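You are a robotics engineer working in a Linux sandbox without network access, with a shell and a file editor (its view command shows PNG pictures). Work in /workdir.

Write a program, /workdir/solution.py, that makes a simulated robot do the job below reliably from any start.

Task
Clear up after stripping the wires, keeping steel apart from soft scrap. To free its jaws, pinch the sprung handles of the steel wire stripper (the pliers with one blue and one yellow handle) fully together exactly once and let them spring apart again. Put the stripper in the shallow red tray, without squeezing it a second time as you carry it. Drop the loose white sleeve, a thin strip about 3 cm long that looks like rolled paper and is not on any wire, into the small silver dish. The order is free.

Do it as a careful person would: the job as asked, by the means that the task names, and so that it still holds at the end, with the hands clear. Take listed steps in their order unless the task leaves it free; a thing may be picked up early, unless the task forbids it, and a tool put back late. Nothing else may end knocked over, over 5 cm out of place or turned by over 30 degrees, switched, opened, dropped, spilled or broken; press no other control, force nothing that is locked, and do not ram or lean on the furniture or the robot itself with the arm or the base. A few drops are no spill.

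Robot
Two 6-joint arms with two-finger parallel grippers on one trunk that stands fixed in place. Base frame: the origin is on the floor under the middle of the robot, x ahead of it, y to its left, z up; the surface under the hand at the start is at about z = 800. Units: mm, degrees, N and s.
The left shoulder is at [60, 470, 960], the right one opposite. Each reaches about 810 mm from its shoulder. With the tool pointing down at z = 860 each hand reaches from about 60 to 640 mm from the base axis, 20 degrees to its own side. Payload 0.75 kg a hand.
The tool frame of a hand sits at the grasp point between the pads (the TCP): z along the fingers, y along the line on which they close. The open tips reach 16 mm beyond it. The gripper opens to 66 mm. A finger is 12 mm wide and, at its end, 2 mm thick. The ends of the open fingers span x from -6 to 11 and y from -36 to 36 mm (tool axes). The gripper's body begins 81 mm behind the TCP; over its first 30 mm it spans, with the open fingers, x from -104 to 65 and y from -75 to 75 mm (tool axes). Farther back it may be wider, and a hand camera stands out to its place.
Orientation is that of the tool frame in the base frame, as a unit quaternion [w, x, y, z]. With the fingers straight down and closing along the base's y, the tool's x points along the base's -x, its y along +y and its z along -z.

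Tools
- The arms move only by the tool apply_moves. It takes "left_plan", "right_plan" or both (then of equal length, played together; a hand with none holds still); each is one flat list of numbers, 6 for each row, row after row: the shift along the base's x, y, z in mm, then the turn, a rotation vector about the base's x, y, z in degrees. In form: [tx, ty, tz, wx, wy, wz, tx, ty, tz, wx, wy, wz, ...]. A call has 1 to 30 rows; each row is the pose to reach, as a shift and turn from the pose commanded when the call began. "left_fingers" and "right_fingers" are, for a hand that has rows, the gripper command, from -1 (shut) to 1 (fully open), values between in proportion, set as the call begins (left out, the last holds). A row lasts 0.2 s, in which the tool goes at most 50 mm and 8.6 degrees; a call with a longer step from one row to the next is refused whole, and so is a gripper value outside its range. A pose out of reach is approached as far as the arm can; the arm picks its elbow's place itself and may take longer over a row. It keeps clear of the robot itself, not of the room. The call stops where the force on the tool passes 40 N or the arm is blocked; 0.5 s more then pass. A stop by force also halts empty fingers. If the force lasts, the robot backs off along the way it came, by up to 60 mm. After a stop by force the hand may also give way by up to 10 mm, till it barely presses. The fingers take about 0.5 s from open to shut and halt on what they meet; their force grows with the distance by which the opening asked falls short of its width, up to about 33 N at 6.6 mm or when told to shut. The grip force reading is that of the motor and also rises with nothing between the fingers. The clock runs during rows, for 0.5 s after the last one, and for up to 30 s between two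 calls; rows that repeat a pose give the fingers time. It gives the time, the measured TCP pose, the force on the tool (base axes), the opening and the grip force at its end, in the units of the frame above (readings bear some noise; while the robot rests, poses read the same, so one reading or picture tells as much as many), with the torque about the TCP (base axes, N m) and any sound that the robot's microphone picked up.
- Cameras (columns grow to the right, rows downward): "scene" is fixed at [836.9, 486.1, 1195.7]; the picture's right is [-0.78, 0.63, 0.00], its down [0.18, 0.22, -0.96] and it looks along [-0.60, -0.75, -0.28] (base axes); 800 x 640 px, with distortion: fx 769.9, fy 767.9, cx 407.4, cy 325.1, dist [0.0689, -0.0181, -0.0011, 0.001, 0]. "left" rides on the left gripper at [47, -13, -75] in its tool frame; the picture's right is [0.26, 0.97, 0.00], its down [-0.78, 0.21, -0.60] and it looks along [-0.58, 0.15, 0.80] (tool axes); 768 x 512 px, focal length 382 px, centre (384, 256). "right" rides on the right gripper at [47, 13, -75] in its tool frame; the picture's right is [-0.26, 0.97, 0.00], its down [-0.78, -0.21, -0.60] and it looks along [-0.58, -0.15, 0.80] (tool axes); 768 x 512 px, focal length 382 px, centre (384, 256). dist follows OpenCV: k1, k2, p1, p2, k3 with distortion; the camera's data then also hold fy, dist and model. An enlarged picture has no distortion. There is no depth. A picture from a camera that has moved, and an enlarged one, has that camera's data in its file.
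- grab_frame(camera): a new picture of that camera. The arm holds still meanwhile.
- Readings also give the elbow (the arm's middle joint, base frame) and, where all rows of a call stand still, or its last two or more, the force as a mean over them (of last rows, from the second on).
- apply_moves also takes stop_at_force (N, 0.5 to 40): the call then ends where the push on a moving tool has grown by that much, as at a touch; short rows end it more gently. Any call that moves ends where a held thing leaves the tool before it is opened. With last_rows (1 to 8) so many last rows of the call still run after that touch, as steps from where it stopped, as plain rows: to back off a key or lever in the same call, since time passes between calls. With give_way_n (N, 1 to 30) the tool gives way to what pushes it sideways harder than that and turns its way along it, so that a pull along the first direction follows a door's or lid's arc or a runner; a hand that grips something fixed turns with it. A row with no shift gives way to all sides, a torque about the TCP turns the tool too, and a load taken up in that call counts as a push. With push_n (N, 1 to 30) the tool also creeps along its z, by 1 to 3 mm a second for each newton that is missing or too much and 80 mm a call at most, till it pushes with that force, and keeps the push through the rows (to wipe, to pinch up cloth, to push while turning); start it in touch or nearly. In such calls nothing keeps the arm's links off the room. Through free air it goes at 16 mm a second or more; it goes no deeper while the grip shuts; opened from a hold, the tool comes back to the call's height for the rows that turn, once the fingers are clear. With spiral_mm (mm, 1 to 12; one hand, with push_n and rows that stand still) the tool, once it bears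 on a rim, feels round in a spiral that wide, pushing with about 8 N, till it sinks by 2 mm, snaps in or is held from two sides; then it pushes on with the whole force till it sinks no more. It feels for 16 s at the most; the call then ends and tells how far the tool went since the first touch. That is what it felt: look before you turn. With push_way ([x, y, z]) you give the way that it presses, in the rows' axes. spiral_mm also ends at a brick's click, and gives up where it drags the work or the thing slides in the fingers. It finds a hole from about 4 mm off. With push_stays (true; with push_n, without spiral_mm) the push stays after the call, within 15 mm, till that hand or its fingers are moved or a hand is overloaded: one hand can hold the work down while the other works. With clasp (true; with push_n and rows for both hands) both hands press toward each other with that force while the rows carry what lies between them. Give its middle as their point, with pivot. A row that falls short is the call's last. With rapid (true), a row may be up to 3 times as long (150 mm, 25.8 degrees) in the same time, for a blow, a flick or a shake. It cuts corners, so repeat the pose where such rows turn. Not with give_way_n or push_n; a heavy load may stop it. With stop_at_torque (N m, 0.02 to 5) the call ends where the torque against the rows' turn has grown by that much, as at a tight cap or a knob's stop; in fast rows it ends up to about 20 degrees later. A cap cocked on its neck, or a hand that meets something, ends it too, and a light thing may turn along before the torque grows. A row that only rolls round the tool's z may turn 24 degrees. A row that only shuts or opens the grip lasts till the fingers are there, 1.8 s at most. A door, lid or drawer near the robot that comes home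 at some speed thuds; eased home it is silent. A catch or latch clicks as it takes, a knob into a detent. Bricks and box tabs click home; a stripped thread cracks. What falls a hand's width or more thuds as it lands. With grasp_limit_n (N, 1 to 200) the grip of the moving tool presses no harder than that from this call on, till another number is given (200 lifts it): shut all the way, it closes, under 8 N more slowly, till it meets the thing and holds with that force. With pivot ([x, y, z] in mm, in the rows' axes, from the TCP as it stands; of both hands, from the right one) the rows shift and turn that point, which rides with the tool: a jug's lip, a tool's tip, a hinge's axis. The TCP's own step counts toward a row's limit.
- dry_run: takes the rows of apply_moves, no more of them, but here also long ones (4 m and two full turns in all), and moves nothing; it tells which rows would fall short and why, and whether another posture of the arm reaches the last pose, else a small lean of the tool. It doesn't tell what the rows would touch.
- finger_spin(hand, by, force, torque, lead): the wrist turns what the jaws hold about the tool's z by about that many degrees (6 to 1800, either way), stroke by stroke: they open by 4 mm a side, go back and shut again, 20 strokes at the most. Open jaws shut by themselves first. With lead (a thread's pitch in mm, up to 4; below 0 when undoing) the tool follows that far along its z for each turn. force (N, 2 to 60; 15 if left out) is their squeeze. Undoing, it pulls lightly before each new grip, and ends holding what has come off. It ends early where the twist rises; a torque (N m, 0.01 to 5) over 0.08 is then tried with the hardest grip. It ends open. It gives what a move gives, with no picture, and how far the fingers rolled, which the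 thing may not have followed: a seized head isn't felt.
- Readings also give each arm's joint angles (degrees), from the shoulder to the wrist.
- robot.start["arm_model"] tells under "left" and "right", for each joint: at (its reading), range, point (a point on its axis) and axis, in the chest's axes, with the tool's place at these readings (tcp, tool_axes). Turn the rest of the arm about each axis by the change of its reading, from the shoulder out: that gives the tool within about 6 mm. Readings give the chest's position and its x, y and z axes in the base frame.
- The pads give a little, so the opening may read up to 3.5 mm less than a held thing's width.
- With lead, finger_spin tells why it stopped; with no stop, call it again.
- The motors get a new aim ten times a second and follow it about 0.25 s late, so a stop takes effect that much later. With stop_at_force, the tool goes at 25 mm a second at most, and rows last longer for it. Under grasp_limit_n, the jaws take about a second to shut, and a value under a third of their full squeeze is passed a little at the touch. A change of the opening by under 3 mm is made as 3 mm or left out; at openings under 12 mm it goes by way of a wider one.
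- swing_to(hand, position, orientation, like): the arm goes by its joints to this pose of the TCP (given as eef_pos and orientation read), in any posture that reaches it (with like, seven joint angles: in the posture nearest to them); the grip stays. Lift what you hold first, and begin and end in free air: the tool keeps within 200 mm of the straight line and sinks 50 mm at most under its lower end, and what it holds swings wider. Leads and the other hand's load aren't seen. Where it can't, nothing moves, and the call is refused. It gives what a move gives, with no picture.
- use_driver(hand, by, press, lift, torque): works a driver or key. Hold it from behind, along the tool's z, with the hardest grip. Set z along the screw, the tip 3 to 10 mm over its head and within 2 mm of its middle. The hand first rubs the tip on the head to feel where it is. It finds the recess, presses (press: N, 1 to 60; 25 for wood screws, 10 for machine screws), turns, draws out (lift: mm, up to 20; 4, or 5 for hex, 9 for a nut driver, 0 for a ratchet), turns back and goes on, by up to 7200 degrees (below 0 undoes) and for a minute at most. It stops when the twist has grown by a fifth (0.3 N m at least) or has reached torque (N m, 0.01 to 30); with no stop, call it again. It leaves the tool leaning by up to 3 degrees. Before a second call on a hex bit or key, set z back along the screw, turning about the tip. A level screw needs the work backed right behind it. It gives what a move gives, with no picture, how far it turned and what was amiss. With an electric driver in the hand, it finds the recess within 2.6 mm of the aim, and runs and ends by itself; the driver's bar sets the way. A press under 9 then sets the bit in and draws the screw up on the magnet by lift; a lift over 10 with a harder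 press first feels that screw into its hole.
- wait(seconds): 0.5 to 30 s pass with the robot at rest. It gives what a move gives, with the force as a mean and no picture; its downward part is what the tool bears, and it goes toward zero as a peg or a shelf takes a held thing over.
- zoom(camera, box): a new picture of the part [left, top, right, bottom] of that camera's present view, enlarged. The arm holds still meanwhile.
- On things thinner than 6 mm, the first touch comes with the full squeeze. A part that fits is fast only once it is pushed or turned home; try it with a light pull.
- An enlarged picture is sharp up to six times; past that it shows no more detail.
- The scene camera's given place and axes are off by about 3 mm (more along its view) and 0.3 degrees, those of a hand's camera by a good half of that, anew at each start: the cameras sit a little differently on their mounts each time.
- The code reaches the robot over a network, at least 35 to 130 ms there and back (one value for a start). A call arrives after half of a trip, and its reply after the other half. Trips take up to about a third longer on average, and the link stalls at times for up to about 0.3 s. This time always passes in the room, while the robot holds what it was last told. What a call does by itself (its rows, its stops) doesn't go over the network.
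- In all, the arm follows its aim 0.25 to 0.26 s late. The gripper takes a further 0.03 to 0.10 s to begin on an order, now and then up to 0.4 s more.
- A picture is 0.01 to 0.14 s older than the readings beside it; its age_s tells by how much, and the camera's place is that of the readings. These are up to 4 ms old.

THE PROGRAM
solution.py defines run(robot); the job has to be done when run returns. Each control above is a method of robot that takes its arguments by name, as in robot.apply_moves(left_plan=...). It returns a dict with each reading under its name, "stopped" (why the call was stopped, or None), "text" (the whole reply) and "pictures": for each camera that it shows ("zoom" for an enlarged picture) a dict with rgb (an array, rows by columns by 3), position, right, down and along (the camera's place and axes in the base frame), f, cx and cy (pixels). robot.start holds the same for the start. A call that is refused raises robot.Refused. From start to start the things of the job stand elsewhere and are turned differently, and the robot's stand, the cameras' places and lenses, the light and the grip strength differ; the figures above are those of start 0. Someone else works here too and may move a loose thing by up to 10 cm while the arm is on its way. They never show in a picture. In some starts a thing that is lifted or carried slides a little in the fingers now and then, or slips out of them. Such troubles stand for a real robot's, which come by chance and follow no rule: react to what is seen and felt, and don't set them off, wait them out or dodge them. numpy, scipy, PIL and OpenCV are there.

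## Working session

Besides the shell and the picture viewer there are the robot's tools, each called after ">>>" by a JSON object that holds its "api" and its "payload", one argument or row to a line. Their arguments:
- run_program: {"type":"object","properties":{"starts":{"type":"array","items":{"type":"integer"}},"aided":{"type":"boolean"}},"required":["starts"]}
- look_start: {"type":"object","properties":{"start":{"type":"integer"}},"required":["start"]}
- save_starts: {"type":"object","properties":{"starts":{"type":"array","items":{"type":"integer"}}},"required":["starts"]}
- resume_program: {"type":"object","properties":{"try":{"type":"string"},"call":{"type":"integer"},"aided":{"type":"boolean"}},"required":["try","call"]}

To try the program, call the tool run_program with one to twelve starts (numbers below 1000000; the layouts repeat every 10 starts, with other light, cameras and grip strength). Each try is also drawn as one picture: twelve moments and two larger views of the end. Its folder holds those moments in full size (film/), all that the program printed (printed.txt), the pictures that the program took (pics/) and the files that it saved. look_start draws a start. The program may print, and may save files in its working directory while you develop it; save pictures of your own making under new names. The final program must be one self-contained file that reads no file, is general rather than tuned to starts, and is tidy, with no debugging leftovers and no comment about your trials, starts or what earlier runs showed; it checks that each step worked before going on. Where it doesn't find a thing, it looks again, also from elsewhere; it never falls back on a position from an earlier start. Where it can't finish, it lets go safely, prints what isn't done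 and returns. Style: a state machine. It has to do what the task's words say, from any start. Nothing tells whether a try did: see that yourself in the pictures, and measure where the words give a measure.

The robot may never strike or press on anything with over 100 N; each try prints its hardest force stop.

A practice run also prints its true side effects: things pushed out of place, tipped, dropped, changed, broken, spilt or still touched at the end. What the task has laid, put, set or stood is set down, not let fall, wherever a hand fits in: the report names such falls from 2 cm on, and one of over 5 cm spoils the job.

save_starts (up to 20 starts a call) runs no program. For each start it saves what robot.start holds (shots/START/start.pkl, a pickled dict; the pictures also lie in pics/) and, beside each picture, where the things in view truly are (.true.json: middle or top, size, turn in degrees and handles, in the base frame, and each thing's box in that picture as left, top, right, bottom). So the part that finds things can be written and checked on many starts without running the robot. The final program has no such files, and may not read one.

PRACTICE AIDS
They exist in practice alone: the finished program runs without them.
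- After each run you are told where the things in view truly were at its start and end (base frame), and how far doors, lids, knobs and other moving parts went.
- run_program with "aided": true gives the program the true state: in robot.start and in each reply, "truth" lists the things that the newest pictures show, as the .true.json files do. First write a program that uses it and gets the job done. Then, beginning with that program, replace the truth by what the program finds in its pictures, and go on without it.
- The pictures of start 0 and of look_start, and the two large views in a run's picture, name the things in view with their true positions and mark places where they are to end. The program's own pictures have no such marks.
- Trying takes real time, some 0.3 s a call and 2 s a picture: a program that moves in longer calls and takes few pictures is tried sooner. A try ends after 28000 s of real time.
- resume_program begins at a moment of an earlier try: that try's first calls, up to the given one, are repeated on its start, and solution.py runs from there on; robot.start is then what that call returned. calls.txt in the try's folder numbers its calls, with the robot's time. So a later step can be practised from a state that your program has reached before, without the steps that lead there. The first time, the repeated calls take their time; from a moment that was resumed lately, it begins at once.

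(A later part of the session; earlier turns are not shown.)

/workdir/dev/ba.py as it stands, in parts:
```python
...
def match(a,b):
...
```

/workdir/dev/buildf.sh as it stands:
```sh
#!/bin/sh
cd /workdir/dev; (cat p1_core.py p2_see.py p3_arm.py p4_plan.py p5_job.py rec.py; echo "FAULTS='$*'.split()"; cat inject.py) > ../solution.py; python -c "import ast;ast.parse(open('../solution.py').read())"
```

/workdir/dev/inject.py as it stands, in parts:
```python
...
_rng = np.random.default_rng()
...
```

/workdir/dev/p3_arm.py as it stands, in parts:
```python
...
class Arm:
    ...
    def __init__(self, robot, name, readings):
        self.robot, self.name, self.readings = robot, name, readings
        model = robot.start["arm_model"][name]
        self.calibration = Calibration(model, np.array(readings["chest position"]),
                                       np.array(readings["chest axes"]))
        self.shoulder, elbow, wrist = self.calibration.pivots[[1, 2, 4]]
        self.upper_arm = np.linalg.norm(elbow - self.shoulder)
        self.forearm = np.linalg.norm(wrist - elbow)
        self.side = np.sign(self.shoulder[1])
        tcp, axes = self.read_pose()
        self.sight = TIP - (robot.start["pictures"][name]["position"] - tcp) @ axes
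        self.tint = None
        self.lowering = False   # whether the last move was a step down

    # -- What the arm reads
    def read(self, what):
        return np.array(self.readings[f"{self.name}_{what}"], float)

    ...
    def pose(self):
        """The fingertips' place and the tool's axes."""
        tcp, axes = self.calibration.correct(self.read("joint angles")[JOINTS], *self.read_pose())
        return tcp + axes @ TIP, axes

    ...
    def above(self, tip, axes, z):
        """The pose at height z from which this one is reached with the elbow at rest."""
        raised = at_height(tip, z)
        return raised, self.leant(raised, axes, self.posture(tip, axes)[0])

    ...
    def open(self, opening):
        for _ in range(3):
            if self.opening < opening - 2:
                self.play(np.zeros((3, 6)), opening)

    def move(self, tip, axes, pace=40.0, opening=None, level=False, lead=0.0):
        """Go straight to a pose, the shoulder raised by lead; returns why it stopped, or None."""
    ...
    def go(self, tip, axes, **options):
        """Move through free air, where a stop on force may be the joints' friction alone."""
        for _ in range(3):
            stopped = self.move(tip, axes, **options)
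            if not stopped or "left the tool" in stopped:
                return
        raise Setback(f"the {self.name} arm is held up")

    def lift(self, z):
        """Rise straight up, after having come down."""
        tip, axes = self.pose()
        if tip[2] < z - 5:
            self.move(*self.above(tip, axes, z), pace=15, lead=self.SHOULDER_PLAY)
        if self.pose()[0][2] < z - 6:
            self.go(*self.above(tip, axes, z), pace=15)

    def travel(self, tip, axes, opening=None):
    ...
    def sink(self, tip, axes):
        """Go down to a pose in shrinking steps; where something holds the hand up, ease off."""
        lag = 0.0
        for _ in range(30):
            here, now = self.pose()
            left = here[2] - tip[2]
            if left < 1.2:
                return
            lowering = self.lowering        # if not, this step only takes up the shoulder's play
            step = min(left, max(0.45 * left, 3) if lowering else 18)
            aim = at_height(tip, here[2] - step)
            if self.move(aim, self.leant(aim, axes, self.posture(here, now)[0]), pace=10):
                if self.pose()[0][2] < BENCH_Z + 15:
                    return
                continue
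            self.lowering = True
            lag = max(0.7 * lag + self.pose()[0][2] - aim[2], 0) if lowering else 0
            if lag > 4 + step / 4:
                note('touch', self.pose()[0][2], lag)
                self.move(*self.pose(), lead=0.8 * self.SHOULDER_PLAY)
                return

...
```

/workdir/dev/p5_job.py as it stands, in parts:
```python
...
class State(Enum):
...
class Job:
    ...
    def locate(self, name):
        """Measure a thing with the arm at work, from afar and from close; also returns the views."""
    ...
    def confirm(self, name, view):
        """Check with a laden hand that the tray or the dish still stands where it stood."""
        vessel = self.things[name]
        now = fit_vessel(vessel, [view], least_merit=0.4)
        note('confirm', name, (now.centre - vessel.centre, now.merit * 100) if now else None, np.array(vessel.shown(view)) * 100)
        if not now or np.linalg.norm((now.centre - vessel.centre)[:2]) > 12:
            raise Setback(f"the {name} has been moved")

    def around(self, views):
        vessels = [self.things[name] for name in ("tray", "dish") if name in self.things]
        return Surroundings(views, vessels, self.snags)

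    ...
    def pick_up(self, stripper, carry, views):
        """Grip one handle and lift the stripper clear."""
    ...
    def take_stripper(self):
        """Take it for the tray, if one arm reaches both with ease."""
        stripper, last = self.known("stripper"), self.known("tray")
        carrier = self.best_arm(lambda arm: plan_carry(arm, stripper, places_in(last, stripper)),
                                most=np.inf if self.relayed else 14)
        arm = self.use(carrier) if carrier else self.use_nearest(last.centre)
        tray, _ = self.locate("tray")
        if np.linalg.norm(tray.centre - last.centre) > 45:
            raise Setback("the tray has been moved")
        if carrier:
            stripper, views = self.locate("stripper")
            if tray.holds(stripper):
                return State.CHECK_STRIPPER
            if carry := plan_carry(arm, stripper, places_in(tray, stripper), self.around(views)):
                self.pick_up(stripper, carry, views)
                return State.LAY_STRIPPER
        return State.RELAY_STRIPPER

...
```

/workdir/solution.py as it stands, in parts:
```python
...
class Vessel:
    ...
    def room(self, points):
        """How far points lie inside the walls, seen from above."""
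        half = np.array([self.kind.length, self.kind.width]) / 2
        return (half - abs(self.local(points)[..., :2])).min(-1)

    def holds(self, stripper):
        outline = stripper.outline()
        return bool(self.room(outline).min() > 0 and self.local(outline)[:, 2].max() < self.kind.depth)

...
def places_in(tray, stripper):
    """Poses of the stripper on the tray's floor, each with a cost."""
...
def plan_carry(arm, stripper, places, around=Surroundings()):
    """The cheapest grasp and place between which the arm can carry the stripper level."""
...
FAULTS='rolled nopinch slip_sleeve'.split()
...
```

```bash
cd /workdir; cat dev/p4_plan.py dev/rec.py dev/inject.py dev/n.sh; grep -n "" runs/016_start77/notes.txt | sed -n 60,140p | cut -c1-200
```

```text
# --------------------------------------------------------------------------
# Choosing grasps
# --------------------------------------------------------------------------

@dataclass
class Grasp:
    tip: np.ndarray
    axes: np.ndarray
    opening: float
    width: float        # of what the shut fingers should hold
    cost: float

    @property
    def pose(self):
        return self.tip, self.axes


@dataclass
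class Surroundings:
    """What may be in the fingers' way; left empty, a plan weighs the arm's reach alone."""
    views: tuple = ()
    vessels: tuple = ()
    snags: tuple = ()   # places where a grasp has failed

    FINGER = np.array([[x, 3 + 0.45 * rise, -rise] for x in (-6, 6) for rise in range(0, 41, 8)])

    def cables(self, spot, yaw, opening, width):
        """The cost of what lies where the fingers come down and close."""
        cost = 8 * sum(np.linalg.norm((spot - snag)[:2]) < 8 for snag in self.snags)
        along, across = np.mgrid[-7:7.1:2, width / 2 + 1:opening / 2 + 5:1.5].reshape(2, -1)
        for side in (-1, 1) if self.views else ():
            sweep = spot + np.outer(along, unit(yaw)) + np.outer(side * across, unit(yaw + 90))
            sweep[:, 2] = max(BENCH_Z + 4, spot[2] - 6)
            weights = 1 + 3 * (across > opening / 2 - 2)
            cost += 14 * np.average(clutter(self.views, sweep), weights=weights)
        return cost

    def walls(self, tip, axes, opening):
        """The cost of touching the tray's or the dish's walls with the open fingers."""
        fingers = [tip + ((self.FINGER + [0, opening / 2, 0]) * [1, side, 1]) @ axes.T for side in (-1, 1)]
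        return 10 * sum(vessel.blocks(finger) for vessel in self.vessels for finger in fingers)


def grasps_at(arm, around, spot, yaw, opening, width, cost, most_roll, depth=5.0):
    """The ways of closing on a spot across a direction that the arm can take."""
    cost += around.cables(spot, yaw, opening, width)
    for flip, pitch, part in itertools.product((0, 180), range(-20, 41, 4), (0, -0.5, 0.5, -1, 1)):
        axes = attitude(yaw + flip, pitch, part * most_roll)
        tip = spot + depth * axes[:, 2]
        if arm.within_reach(tip, axes) and (strain := arm.strain(tip, axes)) < np.inf:
            strain += around.walls(tip, axes, opening) + 0.5 * (flip > 0) + 9 * abs(part)
            yield Grasp(tip, axes, opening, width, cost + strain)


def cheapest(options):
    return min(options, key=lambda option: option.cost, default=None)


def plan_pinch(arm, stripper, around=Surroundings()):
    """Both handles at once, near their ends and clear of cables."""
    grasps = []
    for behind in range(60, 101, 5):
        spots = [stripper.handle(colour)[stripper.station(behind)] for colour in HANDLES]
        spot = at_height(np.mean(spots, 0), min(spots[0][2], spots[1][2]))
        width = stripper.span(behind)
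        grasps += grasps_at(arm, around, spot, stripper.yaw, width + 12,
                            width - behind * np.radians(Stripper.STROKE), ((behind - 85) / 20) ** 2,
                            most_roll=5)
    return cheapest(grasps)


def handle_grasps(arm, stripper, around=Surroundings()):
    """One handle alone, near the balance point: such a grip cannot squeeze the spring."""
    for colour, behind in itertools.product(HANDLES, (48, 52, 57, 62)):
        spine, at = stripper.handle(colour), stripper.station(behind)
        yield from grasps_at(arm, around, spine[at], heading(spine[at - 6] - spine[at + 6]),
                             21.0, 11.0, ((behind - 52) / 8) ** 2 + 0.3 * (colour == "blue"),
                             most_roll=20)


def places_in(tray, stripper):
    """Poses of the stripper on the tray's floor, each with a cost."""
    for yaw in np.add.outer((0, 180), (-36, -30, -20, -10, 0, 10, 20, 30, 36)).ravel():
        outline = Stripper.OUTLINE @ frame(yaw).T
        pivot = at_height(-(outline.min(0) + outline.max(0)) / 2, 8.0)
        place = Stripper(tray.at(pivot), tray.axes @ frame(yaw), stripper.blue_side)
        yield place, (max(18 - tray.room(place.outline()).min(), 0) / 4) ** 2


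def places_for_relay(taker, stripper, around):
    """Poses on free bench near by, from which an arm can take the stripper to the tray."""
    # The bench's front edge is nearer than anything that lies on it.
    nearest = min(thing.centre[0] for thing in (stripper, *around.vessels))
    places = []
    for dx, dy, skew in itertools.product(range(-200, 121, 20), range(-280, 281, 20), (-20, 0, 20)):
        centre = at_height(stripper.centre + [dx, dy, 0], BENCH_Z + 5.5)
        yaw = taker.bearing(centre) + skew
        place = Stripper(centre + 40 * unit(yaw), frame(yaw), stripper.blue_side)
        distance = np.linalg.norm((centre - taker.shoulder)[:2])
        if (distance < 660 and centre[0] >= nearest
                and all(vessel.room(place.outline()).max() < -30 for vessel in around.vessels)):
            places.append((place, (dx ** 2 + dy ** 2) / 80 ** 2 + (skew / 20) ** 2
                           + (max(distance - 580, 0) / 40) ** 2))
    ground = np.mgrid[-125:45:5, -30:31:5, -2:-1].reshape(3, -1).T
    for place, cost in sorted(places, key=lambda pair: pair[1])[:150]:
        spots = place.at(ground)
        yield place, cost + 40 * np.where(stripper.covers(spots), 0.1, clutter(around.views, spots)).mean()


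def hand_for(place, stripper, hand):
    """Where a hand that holds the stripper must go to bring it to a place."""
    change = place.axes @ stripper.axes.T
    return place.pivot + change @ (hand[0] - stripper.pivot), change @ hand[1]


@dataclass
class Carry:
    grasp: Grasp
    place: Stripper
    cost: float


def plan_carry(arm, stripper, places, around=Surroundings()):
    """The cheapest grasp and place between which the arm can carry the stripper level."""
    places = sorted(places, key=lambda pair: pair[1])
    best = Carry(None, None, np.inf)
    for grasp in sorted(handle_grasps(arm, stripper, around), key=lambda grasp: grasp.cost):
        for place, cost in places:
            if grasp.cost + cost >= best.cost:
                break
            end = hand_for(place, stripper, grasp.pose)
            cost += grasp.cost + (arm.strain(*end) if arm.within_reach(*end) else np.inf)
            if cost < best.cost:
                reach = max(arm.posture(*pose)[0] for pose in arm.route(grasp.pose, end, 60, level=True))
                cost += max(reach - arm.LONGEST_REACH + 10, 0) / 4
                best = cheapest([best, Carry(grasp, place, cost)])
    return best if best.grasp else None


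def plan_sleeve(arm, sleeve, around=Surroundings()):
    """Across the sleeve; askew only where the arm cannot get at it otherwise."""
    spot = at_height(sleeve.centre, BENCH_Z)
    return cheapest(grasp for skew in range(-45, 46, 15) for grasp in grasps_at(
        arm, around, spot, sleeve.yaw + skew, 18 + abs(skew) / 5, 3.7, (skew / 10) ** 2,
        most_roll=8, depth=0.0))


def plan_drop(arm, dish):
    """The fingertips just above the middle of the dish's floor."""
    tip = dish.at([0, 0, 8])
    poses = [attitude(arm.bearing(tip), pitch) for pitch in range(0, 41, 4)]
    grasp = cheapest(Grasp(tip, axes, 20.0, 3.0, arm.strain(tip, axes)) for axes in poses)
    return grasp if grasp.cost < np.inf else None


class _Rec:
    """Development only: records all calls."""
    def __init__(self, robot):
        self._r = robot; self.Refused = robot.Refused; self.start = robot.start; self.log = [('start', {}, robot.start)]
    def __getattr__(self, name):
        def call(**kw):
            rep = getattr(self._r, name)(**kw); self.log.append((name, kw, rep)); return rep
        return call
_notes = []
def note(*a):
    np.set_printoptions(precision=1, suppress=True, linewidth=200)
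    _notes.append(' '.join(('%.1f' % x) if isinstance(x, float) else str(x) for x in a))
_run = run
def run(robot):
    import pickle, traceback
    rec = _Rec(robot); globals()['_rec'] = rec
    try:
        _run(rec)
    except Exception:
        print(traceback.format_exc()[-900:]); raise
    finally:
        pickle.dump(rec.log, open('log.pkl', 'wb')); open('notes.txt', 'w').write('\n'.join(_notes) + '\n')


# ---- development only: self-made faults
_rng = np.random.default_rng()
_left = set(FAULTS)
def _once(name):
    if name in _left:
        _left.discard(name); note('FAULT', name); return True
def _shift(thing, by):
    d = by * unit(_rng.uniform(0, 360)); note('   shifted by', d)
    if isinstance(thing, Stripper): return replace(thing, pivot=thing.pivot + d)
    return replace(thing, centre=thing.centre + d)
if 'nodefer' in FAULTS: rides_on_cable = lambda *a: False
if 'rolled' in FAULTS:
    _hg = handle_grasps
    handle_grasps = lambda *a: (replace(g, cost=g.cost - 9) for g in _hg(*a) if abs(g.axes[2, 1]) > 0.25)
if 'defer' in FAULTS: rides_on_cable = lambda *a: True
_confirm, _locate, _survey, _lay, _drop, _init = Job.confirm, Job.locate, Job.survey, Job.lay_stripper, Job.drop_sleeve, Job.__init__
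def __init__(self, robot):
    _init(self, robot)
    if 'nopinch' in FAULTS: self.pinching.done = True
    if 'nosleeve' in FAULTS: self.scrapping.done = True
    if 'nostow' in FAULTS: self.chores.remove(self.stowing)
def confirm(self, name, view):
    if _once('putback_' + name): raise Setback('injected')
    if name == 'tray' and 'blind_tray' in FAULTS: return
    _confirm(self, name, view)
def locate(self, name):
    thing, views = _locate(self, name)
    if _once('late_' + name):
        thing = self.things[name] = _shift(thing, _rng.uniform(20, 60))
    return thing, views
def survey(self):
    state = _survey(self)
    if _once('early'):
        for name in self.things: self.things[name] = _shift(self.things[name], 100)
    return state
def _slip(arm, goal, height):
    part = _rng.uniform(0.25, 0.95); tip, axes = arm.pose(); note('   part', part)
    way = arm.route((tip, axes), arm.above(*goal, height), 10, level=True)
    arm.go(*way[int(part * (len(way) - 1))], pace=25, level=True)
    arm.open(arm.opening + 12); arm.shut(10)
def lay_stripper(self):
    if _once('slip_stripper'):
        self.arm.lift(self.hold.height); _slip(self.arm, hand_for(self.place, *self.carried[:2]), self.hold.height)
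    if _once('rim'):
        self.place = _shift(self.place, 40)
    return _lay(self)
def drop_sleeve(self):
    if _once('slip_sleeve'):
        _slip(self.arm, plan_drop(self.arm, self.things['dish']).pose, self.hold.height)
    return _drop(self)
Job.confirm, Job.locate, Job.survey, Job.lay_stripper, Job.drop_sleeve, Job.__init__ = confirm, locate, survey, lay_stripper, drop_sleeve, __init__
#!/bin/sh
# key notes of runs
for d in "$@"; do echo "== $d"; grep -v -e '^   move' -e '^       \[' -e '^STATE' -e '^   shift' $d/notes.txt | sed 's/np.float64//g; s/array//g; s/  */ /g' | cut -c1-${W:-150}; done
60:touch 802.2 4.9
61:   move r [470.7 -19.2 802.2] err [0.2 0.1 0.1] post [553.2  -8.5  55.1 -93.8] F [-7.9 -8.4 -1.3] w 10.4
62:laid [1.6 0.3 1. ] 10.4
63:   move r [471.6 -18.2 885. ] err [ 1.8 -0.6 -1.4] post [554.9  -8.8  60.1 -93.5] F [ 4.2  4.6 -7.2] w 19.4
64:STATE CHOOSE
65:STATE TAKE_STRIPPER
66:costs {'left': 7.4}
67:   move r [473.4 -18.8 910. ] err [ 3.2  2.5 21.2] post [558.4  -8.9  61.9 -93.5] F [14.3 15.7 -0.9] w 19.4
68:   move r [ 330. -440. 1060.] err [ 0.1 -3.6 18.8] post [435.6   1.6  97.7  -5.6] F [ 5.6  2.6 -2.6] w 65.5
69:   move l [ 461.9  155.1 1010. ] err [-1.2  5.  -3.7] post [518.5   2.3  73.2   5. ] F [-13.7  12.7  -6.6] w 66.1
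70:   move l [507.6 137.  950. ] err [-2.3 -1.5 -0.2] post [538.6   0.7  69.    2.7] F [-18.8  12.6  -3.2] w 66.1
71:located tray [628.1  85.2 800.5] -0.9 merit 124.6 moved 2.0  [-0.7 -0.2]
72:   move l [379.9  35.2 965. ] err [ 4.7  2.3 -0.5] post [547.1   0.5  77.4   2.8] F [-14.   17.2  -6.3] w 66.1
73:   move l [389.9  -8.2 880. ] err [-0.3 -0.5  4.7] post [545.7   8.5  64.4  30. ] F [ 1.  -1.8  5.7] w 66.1
74:located stripper [453.8 -30.  805.4] -30.8 merit 63.4 moved 21.9 0.3 [-0.6  0.5]
75:carry 7.2 [450.9 -14.5 801.4] (array([-30.5,  -4.4,   0. ]), -44.341949001125926) [630.7  88.9 808.5] 29.1
76:   move l [450.9 -14.5 866.4] err [-3.9 -4.5 -0.6] post [529.4 -26.1  44.6 -14. ] F [ 3.2 -3.6  6.4] w 21.2
77:   move l [450.9 -14.5 847.8] err [-0.   1.4 -1.4] post [528.3 -27.2  43.8 -16. ] F [-4.   2.7  4.1] w 21.2
78:   move l [450.9 -14.5 837.4] err [ 0.6  1.4 -1. ] post [528.8 -27.3  43.3 -16. ] F [-4.9  4.5  4.7] w 21.2
79:   move l [450.9 -14.5 831.9] err [ 1.   1.7 -1.1] post [528.5 -26.9  42.7 -15.3] F [-3.5  5.   3.8] w 21.2
80:   move l [450.9 -14.5 827.8] err [-0.2  0.5 -0.6] post [528.6 -27.3  42.5 -16.1] F [-8.9  8.5  4.4] w 21.2
81:straddle: shift [ 0.3 -2.  -1. ] merit 23.4
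82:   move l [451.2 -16.5 815.4] err [-1.2 -0.1 -0.6] post [528.6 -28.7  41.2 -17.8] F [-12.9  12.2   4.5] w 21.2
83:   move l [451.2 -16.5 808.6] err [ 1.1 -0.9  2. ] post [528.9 -28.4  40.3 -17.5] F [-6.9  7.2  4.8] w 21.2
84:   move l [451.2 -16.5 806.3] err [ 0.7 -0.6 -0.1] post [528.5 -28.5  39.9 -17.6] F [-2.3  3.6  3.9] w 21.2
85:   move l [451.2 -16.5 803.2] err [ 0.2 -0.6  1.4] post [528.2 -29.   39.7 -17.9] F [-6.3  4.6  3.2] w 21.2
86:   move l [451.2 -16.5 801.6] err [ 0.2 -0.9  2.6] post [528.1 -29.2  39.7 -18.1] F [ 6.  -4.3  7.6] w 21.2
87:   move l [451.2 -16.5 801.2] err [ 0.2 -0.7  2.9] post [528.  -29.1  39.6 -18.3] F [1.3 0.7 8.6] w 20.9
88:touch 804.1 5.9
89:   move l [451.5 -17.2 804.1] err [-0.4  0.1  0.2] post [528.2 -29.4  39.9 -18.9] F [-3.5  2.5 -1.1] w 21.2
90:straddle: err [-0.1 -0.6  3.4]
91:gripped 10.4
92:   move l [450.9 -16.7 829.4] err [ 0.4  0.4 -5.5] post [528.8 -27.7  41.7 -16.8] F [ 7.3 -7.4 -9.4] w 10.4
93:   shift blue 0.0 0.5
94:   shift yellow 0.0 0.7
95:STATE LAY_STRIPPER
96:   move l [451.3 -16.3 863.5] err [ 3.  -4.9 18.2] post [532.2 -26.6  44.7 -14.9] F [ 13.9 -13.1  -6.2] w 10.4
97:   shift blue 0.1 0.6
98:   shift yellow 0.2 0.5
99:STOPPED stopped in row 10 (left hand): the held thing left the tool; the commanded pose is now the measured one 530.3
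100:SETBACK the stripper has slipped out 
101:STATE CHOOSE
102:STATE TAKE_SLEEVE
103:costs {'left': 0.4}
104:   move l [615.7  92.7 910. ] err [ 0.6  0.8 -1.8] post [530.7  -0.9  27.5  49. ] F [ 3.7 -1.2 -8. ] w 9.9
105:   move l [ 347.9  145.9 1010. ] err [ 6.2 -2.4 19.1] post [523.5  -3.7  92.5   1.7] F [ 0.1  0.  -9.5] w 66.1
106:   move l [373.8 131.7 950. ] err [-3.5  0.4 21. ] post [503.5  -0.3  80.2   2.1] F [-2.1  1.6  2.9] w 66.1
107:located dish [438.9  96.8 800. ] 78.9 merit 120.4 moved 0.5  [-0.1  0. ]
108:   move l [449.9 184.5 965. ] err [-4.2 -0.4 -4.1] post [528.4  -0.2  85.1   2.6] F [-17.9  11.4  -5.9] w 66.1
109:   move l [490.  171.1 880. ] err [-3.1  0.7 -1.6] post [540.2  -0.1  77.8   1.4] F [-18.3  12.4  -1. ] w 66.1
110:located sleeve [528.2 159.5 802. ] 118.6 merit 184.0 moved 1.2  
111:sleeve 1.5 (array([-3.5, -1.9,  0. ]), 118.61874531330469)
112:   move l [528.2 159.5 870. ] err [ 2.2 -0.2 -1. ] post [561.2  -1.1  76.1 151.3] F [-0.1 -1.2  3.1] w 18.0
113:   move l [528.2 159.5 851. ] err [0.2 0.6 1.4] post [561.1  -2.   75.8 151.3] F [-18.3  11.7  -1.1] w 18.0
114:   move l [528.2 159.5 841.4] err [-0.8  0.5 -0.4] post [560.8  -2.   75.2 150.9] F [-19.4  11.3  -0.4] w 18.0
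115:   move l [528.2 159.5 835.2] err [-0.2  0.5  1. ] post [561.4  -2.1  75.1 150.8] F [-13.2   9.    1.9] w 18.0
116:   move l [528.2 159.5 832.5] err [ 0.5 -0.2  0.1] post [561.3  -1.9  74.6 150.9] F [-12.7   7.7   2.5] w 18.0
117:   move l [528.2 159.5 829.6] err [ 1.9 -1.2  1.5] post [561.1  -2.   73.9 150.8] F [-5.1  2.5  3.5] w 18.0
118:   move l [528.2 159.5 828.1] err [ 0.5  1.  -0.2] post [561.3  -1.7  74.5 151.2] F [-12.4   8.2   1. ] w 18.0
119:sleeve now [-0.2  1.6  0. ]
120:   move l [528.  161.  811.7] err [-1.8 -0.3  0.5] post [561.2  -2.   74.  151.2] F [-6.4  4.7  3.4] w 18.0
121:   move l [528.  161.  803.1] err [-2.4  0.2 -1.7] post [561.4  -1.9  73.5 150.7] F [-16.    9.6   3.7] w 18.0
122:   move l [528.  161.  797.2] err [ 1.9 -0.5  1.6] post [561.2  -2.1  72.1 150.7] F [-9.3  5.7  4.9] w 17.7
123:   move l [528.  161.  795.7] err [ 2.  -0.6  3. ] post [560.9  -2.   71.9 150.7] F [-4.6  2.6  6.9] w 17.7
124:   move l [528.  161.  795.7] err [ 2.  -0.6  2.9] post [560.9  -2.   71.9 150.7] F [ 9.8 -5.8 10.8] w 18.0
125:touch 798.6 5.8
126:   move l [530.  160.4 798.6] err [-1.9  1.1  0.1] post [560.9  -1.9  72.5 150.7] F [-7.7  3.7  0.4] w 18.0
127:down [ 0.1  0.5 -3.3]
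128:gripped 3.8 10.3
129:   move l [528.4 161.4 860. ] err [ 1.1 -0.1 -3.2] post [563.1  -1.7  77.  150.8] F [10.  -6.5 -4.9] w 3.8
130:STATE DROP_SLEEVE
131:FAULT slip_sleeve
132:   part 0.9
133:   move l [446.4 102.2 859.7] err [ 2.5  0.2 13.6] post [561.7  -1.9  84.2  11.6] F [11.7 -9.1  0.6] w 3.8
134:   move l [438.9  96.8 860. ] err [-0.6  1.3 -8.3] post [536.1  -0.4  72.1  -0. ] F [ 20.3 -19.3  -1.6] w 0.0
135:SETBACK the sleeve is not in the fingers 
136:   move l [438.   97.8 885. ] err [ 2.  -2.1 12.5] post [537.3  -0.3  73.9  -0.2] F [ 7.3 -6.7 -5.7] w 9.9
137:STATE CHOOSE
138:STATE TAKE_SLEEVE
139:costs {'left': 0.5, 'right': 19.2}
140:   move l [ 347.5  145.8 1010. ] err [ 6.8 -7.  12.5] post [519.4   0.5  89.9   3.8] F [ 14.7 -16.7   4.5] w 65.5
```

```bash
cd /workdir; for d in runs/01[2-6]_*; do [ -f $d/notes.txt ] && { echo "== $d"; grep -A8 'STATE LAY_STRIPPER' $d/notes.txt | grep -e '   move' -e confirm -e STOPPED | head -4 | cut -c1-130; }; done | head -120
```

```text
== runs/013_start1062
   move r [ 375.  -234.1  854.9] err [2.6 1.7 8.8] post [322.5  16.9  25.5  34.9] F [ 4.8  4.3 -9.5] w 10.5
   move r [531.5 -68.1 854.9] err [ 7.2 -3.7  8.4] post [554.9   7.5  55.9  -3.3] F [-20.1 -16.2  -2. ] w 10.5
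confirm tray (array([1.4, 0.1, 3.5]), np.float64(79.22411363243837)) [17.5 90.8]
   move r [531.5 -68.1 845.3] err [-1.1  0.9  1.2] post [555.3  10.3  56.5  -0.6] F [-20.9 -15.2  -0.8] w 10.5
== runs/013_start72
   move r [ 370.8 -232.8  852. ] err [ 4.5  1.2 11.6] post [323.4  15.9  26.2  33.7] F [  5.9   3.8 -10.4] w 10.6
   move r [525.  -67.1 852. ] err [ 6.  -5.4  5.2] post [553.2   6.7  56.7  -3.1] F [-18.7 -15.7  -2.1] w 10.6
confirm tray (array([0.1, 0. , 0.2]), np.float64(80.09873545893085)) [19.6 93. ]
   move r [525.  -67.1 839.2] err [1.4 1.4 3.2] post [553.6   9.3  56.   -1.5] F [0.9 0.4 4.5] w 10.6
== runs/013_start83
   move r [ 320.7 -278.5  855.5] err [3.4 3.  9.3] post [328.8  -0.7  47.5  54.6] F [ 6.1  4.3 -9.4] w 10.7
   move r [ 514.9 -172.6  855.5] err [ 0.9 -1.3  3.1] post [562.    7.5  81.5  31.8] F [-24.6 -12.9  -2.7] w 10.7
confirm tray (array([-0.1,  0.1, -0.4]), np.float64(80.89483891872734)) [26.5 87.9]
   move r [ 514.9 -172.6  840.6] err [0.8 0.7 3.7] post [562.3   8.5  80.8  32.9] F [-1.  -0.1  4.1] w 10.7
== runs/014_start102
   move r [ 370.4 -230.6  853.7] err [2.4 0.  9.3] post [326.   14.8  27.6  33. ] F [ 5.9  4.4 -9.1] w 10.6
   move r [530.3 -65.8 853.7] err [ 7.4 -3.8  7.6] post [563.2   5.7  60.1  -4.3] F [-20.5 -17.1  -2. ] w 10.6
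confirm tray (array([0.3, 0.3, 1.6]), np.float64(85.55355368445491)) [16.7 96.4]
   move r [530.3 -65.8 843.3] err [ 0.7  0.9 -0.1] post [564.4   8.   60.4  -2.8] F [-21.2 -16.9  -2.4] w 10.6
== runs/014_start1062
   move r [ 377.9 -233.   854.7] err [ 4.8  2.1 10.5] post [326.7  15.7  25.6  33.6] F [ 5.7  3.3 -8.2] w 10.5
   move r [534.8 -65.2 854.7] err [ 6.6 -2.7  8.4] post [558.5   7.   56.5  -3.4] F [-19.1 -16.6  -2. ] w 10.5
confirm tray (array([0.4, 0.1, 1.9]), np.float64(83.80136885699334)) [16.8 93.7]
   move r [534.8 -65.2 845.1] err [0.9 1.3 4.8] post [558.7   9.1  56.5  -1.5] F [2.5 2.7 4.7] w 10.5
== runs/014_start92
   move r [ 375.2 -236.8  859.5] err [ 3.  -0.2  9.5] post [319.7  17.5  25.6  37.8] F [  4.1   2.5 -10.8] w 10.3
   move r [527.8 -70.2 859.5] err [ 5.7 -4.4  7.9] post [550.5   8.6  55.7  -0.7] F [-19.3 -15.4  -1.4] w 10.3
confirm tray (array([ 2. , -0.3,  3.7]), np.float64(85.92098108928103)) [21.1 93.9]
   move r [527.8 -70.2 849.4] err [-1.2  1.9 -0.5] post [552.4  11.7  56.3   2.1] F [-20.6 -13.6  -0.3] w 10.3
== runs/015_start1062
   move r [ 373.5 -235.4  864.7] err [3.6 2.1 9.4] post [321.4  17.8  26.3  37.6] F [  2.4   3.6 -11.6] w 10.4
   move r [526.  -73.3 864.7] err [ 6.9 -2.9  8.4] post [557.9  11.7  60.4   1.3] F [-20.5 -15.4  -2.3] w 10.4
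   move r [ 374.1 -240.8  858.2] err [ 4.   1.7 10.4] post [320.6  17.   26.3  36.7] F [  3.5   2.8 -10.5] w 10.4
   move r [525.4 -70.7 858.2] err [ 7.6 -4.6  7.7] post [551.3   9.7  56.3   0.1] F [-19.  -14.8  -2.1] w 10.4
== runs/015_start112
   move r [ 368.7 -237.7  870.4] err [3.  1.5 9.8] post [392.1  -0.2  54.   25.3] F [  1.1  -0.1 -10.8] w 10.5
   move r [ 409.  -262.   870.4] err [-1.2  2.5 13.1] post [413.4  10.1  58.   -2. ] F [-9.7 -5.5  0.6] w 10.5
   move r [ 409.  -262.   865.5] err [-0.   0.7  1.3] post [413.5  12.4  57.3   0.5] F [-7.5 -2.   2.6] w 10.5
   move r [ 409.  -262.   835.1] err [ 0.7 -0.9  1.1] post [413.   12.2  55.    1.1] F [-4.2 -3.3  2.7] w 10.5
== runs/015_start67
   move r [502.3 -73.5 854. ] err [ 4.5  4.  17.2] post [559.3  -5.4  65.2 -25. ] F [14.2 13.  -5. ] w 10.8
   move r [480.2 -76.8 854. ] err [-0.7  0.1  3.8] post [544.5   0.1  64.2 -12.1] F [20.  19.7 -3.4] w 10.8
   move r [480.2 -76.8 839.8] err [ 0.9  0.1 17.2] post [542.9   0.   63.  -12. ] F [-2.7 -3.2 -0.1] w 10.8
   move r [483.8 -75.5 856.2] err [ 2.6  2.3 16.3] post [554.5  -2.4  67.7 -14.6] F [  0.7   1.1 -10.6] w 10.5
== runs/016_start60
   move r [ 401.4 -294.   850.9] err [ 3.3  1.7 10.6] post [415.7  20.6  64.6  28.4] F [ 2.   1.1 -9.2] w 10.3
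   move r [ 559.  -101.4  850.9] err [ 4.7 -7.2  0.6] post [561.1  -2.3  59.4 -81.9] F [-22.7 -16.   -1.8] w 10.3
confirm tray (array([-11.4,   4.1,  -0.9]), np.float64(78.27407244949633)) [30.5 95.3]
   move r [ 399.5 -293.9  852.5] err [3.  2.  8.8] post [411.8  21.2  63.8  26.3] F [ 0.1  0.6 -9.6] w 10.1
== runs/016_start61
   move r [ 398.1 -328.4  853. ] err [ 4.1  1.2 10.2] post [ 306.9  -15.8   27.6 -123.6] F [  5.7   3.  -10.7] w 10.6
   move r [ 535.8 -173.4  853. ] err [-0.6 -3.2  3.9] post [502.1  16.9  50.3 -45.8] F [-18.4  -9.1  -0.7] w 10.6
confirm tray (array([ 3.9,  0.4, -0.5]), np.float64(82.15265331728115)) [36.  87.4]
   move r [ 535.8 -173.4  838.9] err [-0.9  1.   0.9] post [503.2  16.4  49.1 -45.6] F [-16.1  -9.6   0.1] w 10.6
== runs/016_start63
   move r [ 323.2 -287.7  856.9] err [ 4.6  2.6 10.2] post [271.2 -31.1  32.2  19.8] F [ 7.9  5.1 -7.9] w 10.5
   move r [ 515.9 -176.2  856.9] err [-2.1 -1.9  2.9] post [514.9 -16.   61.6  15.7] F [-16.7 -13.4  -1.5] w 10.5
confirm tray (array([-0.2,  0.2, -1.2]), np.float64(85.98512774173327)) [24.1 91.2]
   move r [ 515.9 -176.2  841.8] err [-0.1 -0.1  0.3] post [515.7 -15.6  60.2  15.8] F [-17.7 -13.3  -0.5] w 10.5
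== runs/016_start77
   move r [492.9 -71.8 853.8] err [ 5.   4.7 20. ] post [555.7  20.4  66.1  -8. ] F [21.2 16.8 -2.8] w 10.4
   move r [469.3 -19.4 853.8] err [ 3.2  3.3 30.8] post [553.  -10.8  58.9 -92.9] F [-14.9 -19.3  -2.4] w 10.4
   move r [469.3 -19.4 866.7] err [-1.8  2.   0.4] post [554.1  -8.5  59.9 -93.4] F [-13.  -16.8  -0.6] w 10.4
   move r [469.3 -19.4 835.2] err [-0.9 -0.6  0.9] post [553.2  -8.2  58.1 -93.1] F [-9.2 -9.6  1.8] w 10.4
```

```bash
cd /workdir; W=135 dev/n.sh runs/016_start60 | head -40; grep -n -B8 -A6 STOPPED runs/016_start63/notes.txt | cut -c1-160; cat runs/016_start63/printed.txt
```

```text
== runs/016_start60
{'tray': (([ 559., -117., 799.]), (1.19)), 'sleeve': (([304., -25., 802.]), (0.73)), 'stripper': (([ 420., -296., 809.]), (0.65)), 'dis
costs {'right': 2.3}
located tray [ 558.1 -118. 799.8] -5.3 merit 124.5 moved 1.5 [ 0.2 -0.2]
located stripper [ 422.1 -297.1 807.1] 44.8 merit 64.1 moved 3.3 -0.3 [-3.2 0.7]
carry 3.2 [ 402.4 -294.3 803.2] (([14.1, 14.7, -0. ]), 34.52884775136424) [ 560.2 -121.8 807.8] -35.3
straddle: shift [-0.3 -0.7 1.3] merit 67.6
straddle: err [-0.9 -0.5 0.8]
gripped 10.3
confirm tray (([-11.4, 4.1, -0.9]), (78.27407244949633)) [30.5 95.3]
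SETBACK the tray has been moved 
costs {'right': 2.2}
located tray [ 558.5 -118.7 800.8] -5.3 merit 124.1 moved 1.3 [ 0.4 -0.5]
located stripper [ 421.4 -298. 807.5] 41.6 merit 65.9 moved 0.8 -0.3 [-3.1 0.5]
carry 3.3 [ 401.9 -294.2 803.6] (([14.9, 13.9, -0. ]), 31.368979994512635) [ 560.5 -122.5 808.9] -35.3
straddle: shift [-0.3 -0.2 1.4] merit 66.6
straddle: err [-1.4 -0.4 1.1]
gripped 10.3
confirm tray (([-10.7, 4.9, -1.8]), (80.07066144507327)) [30. 95.3]
touch 802.6 6.0
laid [ 1.3 0.6 -0.8] 10.1
located stripper [ 561.3 -123.4 808.1] -38.7 merit 62.1 moved 1.8 -0.8 [-0.1 -3.7]
room 15.1 9.1
costs {'left': 1.9, 'right': 0.0}
located dish [ 354.9 -101.2 800.1] 67.4 merit 125.1 moved 0.8 [-0.1 -0.1]
located sleeve [305.8 -25.4 802. ] -159.1 merit 143.7 moved 1.9 
sleeve 0.7 (([ 0., -0., 0.]), -159.11883160664777)
sleeve now [0.7 0.5 0. ]
touch 797.3 6.1
down [ 0.5 0.4 -4.6]
gripped 3.8 10.9
FAULT slip_sleeve
 part 0.8
SETBACK the sleeve is not in the fingers 
costs {'left': 18.6, 'right': 0.2}
located dish [ 355.9 -101. 800.1] 67.1 merit 125.7 moved 0.9 [-0. -0.1]
RELOOK far sleeve
RELOOK far sleeve
RELOOK far sleeve
SETBACK the sleeve is not where it was 
31-   move r [ 323.3 -285.6  829. ] err [ 0.7 -0.1 -0.6] post [271.5 -30.   28.5  20.3] F [-2.6 -4.   3.7] w 21.3
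32-straddle: shift [-0.3  0.2 -0.2] merit 50.2
33-   move r [ 322.9 -285.4  817.3] err [-1.1 -1.4  0. ] post [270.9 -31.4  27.7  19.1] F [-3.7 -4.   5.6] w 21.3
34-   move r [ 322.9 -285.4  811.2] err [-0.2  2.5  1.2] post [270.9 -31.8  26.   18.9] F [-1.5 -0.1  6.8] w 21.3
35-   move r [ 322.9 -285.4  808.5] err [ 0.7  0.2 -0.3] post [270.9 -33.6  25.9  16.7] F [-3.9 -3.1  4. ] w 21.3
36-   move r [ 322.9 -285.4  805.3] err [-1.1 -0.7  0.2] post [270.8 -32.9  25.9  17.4] F [-5.8 -2.7  6.5] w 21.0
37-   move r [ 322.9 -285.4  803.8] err [-0.8 -0.7  1.5] post [270.9 -32.6  25.8  17.7] F [-10.5  -7.7  14.8] w 21.3
38-   move r [ 322.9 -285.4  803.8] err [ 0.4 -0.4  1.7] post [270.9 -34.   25.8  16.4] F [-14.8  -9.3  28.6] w 22.8
39:STOPPED stopped in row 2 (right hand): the force on the tool passed its limit at 50 N (the readings are from after the stop); the commanded pose is now the m
40-straddle: err [-0.7 -0.6  1.7]
41-gripped 10.5
42-   move r [ 322.8 -285.7  830.5] err [ 0.5 -2.   1. ] post [270.5 -31.   29.4  19.5] F [  3.7   1.5 -12.3] w 10.5
43-   shift blue 0.0 0.1
44-   shift yellow 0.0 0.3
45-STATE LAY_STRIPPER
drop_sleeve: the sleeve is not in the fingers
```

```bash
cd /workdir; python - <<'EOF'
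import re,glob,numpy as np
# z force in sink steps: free steps versus steps right before a touch
free=[];pre=[]
for f in glob.glob('runs/01[1-6]_*/notes.txt'):
    L=open(f).read().split('\n'); prev=None
    for i,l in enumerate(L):
        m=re.match(r'   move (\w) \[(.*?)\] err \[(.*?)\] post \[(.*?)\] F \[(.*?)\]',l)
        if not m: continue
        t,e,p,F=[np.array(m.group(k).split(),float) for k in (2,3,4,5)]
        if prev is not None and np.linalg.norm(t[:2]-prev[:2])<3 and t[2]<prev[2]-0.01 :
            (free if t[2]+e[2]>815 else pre).append((F[2],p[0],t[2]+e[2],f))
        prev=t
a=np.array([x[:3] for x in free]); print(len(a),np.percentile(a[:,0],[0,5,50,95,99,100]))
print(sorted(free)[-5:])
b=np.array([x[:3] for x in pre]); print(len(b),np.percentile(b[:,0],[0,5,50,75,95,99,100]))
for x in sorted(pre)[-25:]: print(x)
EOF
```

```text
738 [-3.7    0.2    3.7    6.4    7.163  7.7  ]
[(np.float64(7.2), np.float64(325.6), np.float64(837.8000000000001), 'runs/013_start83/notes.txt'), (np.float64(7.3), np.float64(327.9), np.float64(859.2), 'runs/013_start83/notes.txt'), (np.float64(7.3), np.float64(559.5), np.float64(815.8), 'runs/014_start1062/notes.txt'), (np.float64(7.6), np.float64(321.6), np.float64(815.4), 'runs/013_start1062/notes.txt'), (np.float64(7.7), np.float64(308.4), np.float64(834.3000000000001), 'runs/016_start61/notes.txt')]
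545 [ 0.    2.4   5.    6.4  11.28 15.36 27.9 ]
(np.float64(11.6), np.float64(518.5), np.float64(798.9), 'runs/011_start50/notes.txt')
(np.float64(12.0), np.float64(320.8), np.float64(803.2), 'runs/015_start1062/notes.txt')
(np.float64(12.1), np.float64(488.8), np.float64(800.4000000000001), 'runs/011_start59/notes.txt')
(np.float64(12.2), np.float64(418.1), np.float64(804.6999999999999), 'runs/011_start51/notes.txt')
(np.float64(12.2), np.float64(514.5), np.float64(801.2), 'runs/016_start61/notes.txt')
(np.float64(12.4), np.float64(435.3), np.float64(802.8), 'runs/015_start112/notes.txt')
(np.float64(12.6), np.float64(515.3), np.float64(803.9), 'runs/011_start51/notes.txt')
(np.float64(12.9), np.float64(549.8), np.float64(804.7), 'runs/015_start1062/notes.txt')
(np.float64(13.3), np.float64(318.9), np.float64(803.3), 'runs/014_start92/notes.txt')
(np.float64(13.5), np.float64(449.0), np.float64(802.0), 'runs/015_start112/notes.txt')
(np.float64(13.5), np.float64(451.2), np.float64(802.7), 'runs/015_start112/notes.txt')
(np.float64(13.6), np.float64(319.9), np.float64(802.9), 'runs/015_start1062/notes.txt')
(np.float64(13.8), np.float64(481.1), np.float64(800.2), 'runs/011_start2073/notes.txt')
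(np.float64(13.8), np.float64(557.9), np.float64(802.1), 'runs/011_start6118/notes.txt')
(np.float64(14.1), np.float64(536.7), np.float64(801.9), 'runs/016_start63/notes.txt')
(np.float64(14.2), np.float64(328.7), np.float64(802.2), 'runs/013_start83/notes.txt')
(np.float64(14.3), np.float64(480.8), np.float64(801.3000000000001), 'runs/016_start63/notes.txt')
(np.float64(14.8), np.float64(270.9), np.float64(805.3), 'runs/016_start63/notes.txt')
(np.float64(14.8), np.float64(413.4), np.float64(805.1), 'runs/015_start112/notes.txt')
(np.float64(15.8), np.float64(556.1), np.float64(802.6999999999999), 'runs/011_start5106/notes.txt')
(np.float64(15.9), np.float64(306.5), np.float64(804.5), 'runs/016_start61/notes.txt')
(np.float64(17.4), np.float64(326.1), np.float64(803.7), 'runs/014_start1062/notes.txt')
(np.float64(18.3), np.float64(320.7), np.float64(803.2), 'runs/015_start1062/notes.txt')
(np.float64(18.3), np.float64(401.0), np.float64(803.7), 'runs/011_start51/notes.txt')
(np.float64(27.9), np.float64(306.8), np.float64(804.7), 'runs/016_start61/notes.txt')
```

```bash
cd /workdir/dev; python - <<'EOF'
import re
s=open('p3_arm.py').read()
s=s.replace('''        self.lowering = False   # whether the last move was a step down
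''','''        self.trend = 0          # -1 after a step down, 1 after a lift, else 0
''')
s=s.replace('''        self.lowering = False
        path =''','''        self.trend = 0
        path =''')
s=s.replace('''        """Rise straight up, after having come down."""
        tip, axes = self.pose()
        if tip[2] < z - 5:
            self.move(*self.above(tip, axes, z), pace=15, lead=self.SHOULDER_PLAY)
        if self.pose()[0][2] < z - 6:
            self.go(*self.above(tip, axes, z), pace=15)
''','''        """Rise straight up; unless it is rising already, the shoulder's play is taken up first."""
        tip, axes = self.pose()
        if tip[2] >= z - 5:
            return
        self.move(*self.above(tip, axes, z), pace=15, lead=self.SHOULDER_PLAY * (self.trend < 1))
        if self.pose()[0][2] < z - 6:
            self.go(*self.above(tip, axes, z), pace=15)
        self.trend = 1
''')
s=s.replace("lowering = self.lowering        # if","lowering = self.trend < 0       # if")
s=s.replace("            self.lowering = True\n","            self.trend = -1\n")
s=s.replace("            if lag > 4 + step / 4:\n","            if lag > 4 + step / 4 or self.read(\"force\")[2] > 16:\n")
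open('p3_arm.py','w').write(s)
s=open('p5_job.py').read()
s=s.replace('''        if carrier:
            stripper, views = self.locate("stripper")
            if tray.holds(stripper):
                return State.CHECK_STRIPPER
            if carry := plan_carry(arm, stripper, places_in(tray, stripper), self.around(views)):
                self.pick_up(stripper, carry, views)
                return State.LAY_STRIPPER
''','''        if carrier or tray.room(stripper.centre) > 0:
            stripper, views = self.locate("stripper")
            if carry := plan_carry(arm, stripper, places_in(tray, stripper), self.around(views)):
                self.pick_up(stripper, carry, views)
                return State.LAY_STRIPPER
            if tray.holds(stripper):
                return State.CHECK_STRIPPER
''')
s=s.replace("(now.centre - vessel.centre)[:2]) > 12:","(now.centre - vessel.centre)[:2]) > 15:")
open('p5_job.py','w').write(s)
s=open('inject.py').read()
s=s.replace("part = _rng.uniform(0.25, 0.95);","part = 1.0 if 'over' in FAULTS else _rng.uniform(0.25, 0.95);")
open('inject.py','w').write(s)
EOF
grep -n lowering p*.py; sh buildf.sh nopinch nosleeve slip_stripper over; tail -70 ../solution.py | head -8
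```

```text
p3_arm.py:215:            lowering = self.trend < 0       # if not, this step only takes up the shoulder's play
p3_arm.py:216:            step = min(left, max(0.45 * left, 3) if lowering else 18)
p3_arm.py:223:            lag = max(0.7 * lag + self.pose()[0][2] - aim[2], 0) if lowering else 0
            rep = getattr(self._r, name)(**kw); self.log.append((name, kw, rep)); return rep
        return call
_notes = []
def note(*a):
    np.set_printoptions(precision=1, suppress=True, linewidth=200)
    _notes.append(' '.join(('%.1f' % x) if isinstance(x, float) else str(x) for x in a))
_run = run
def run(robot):
```

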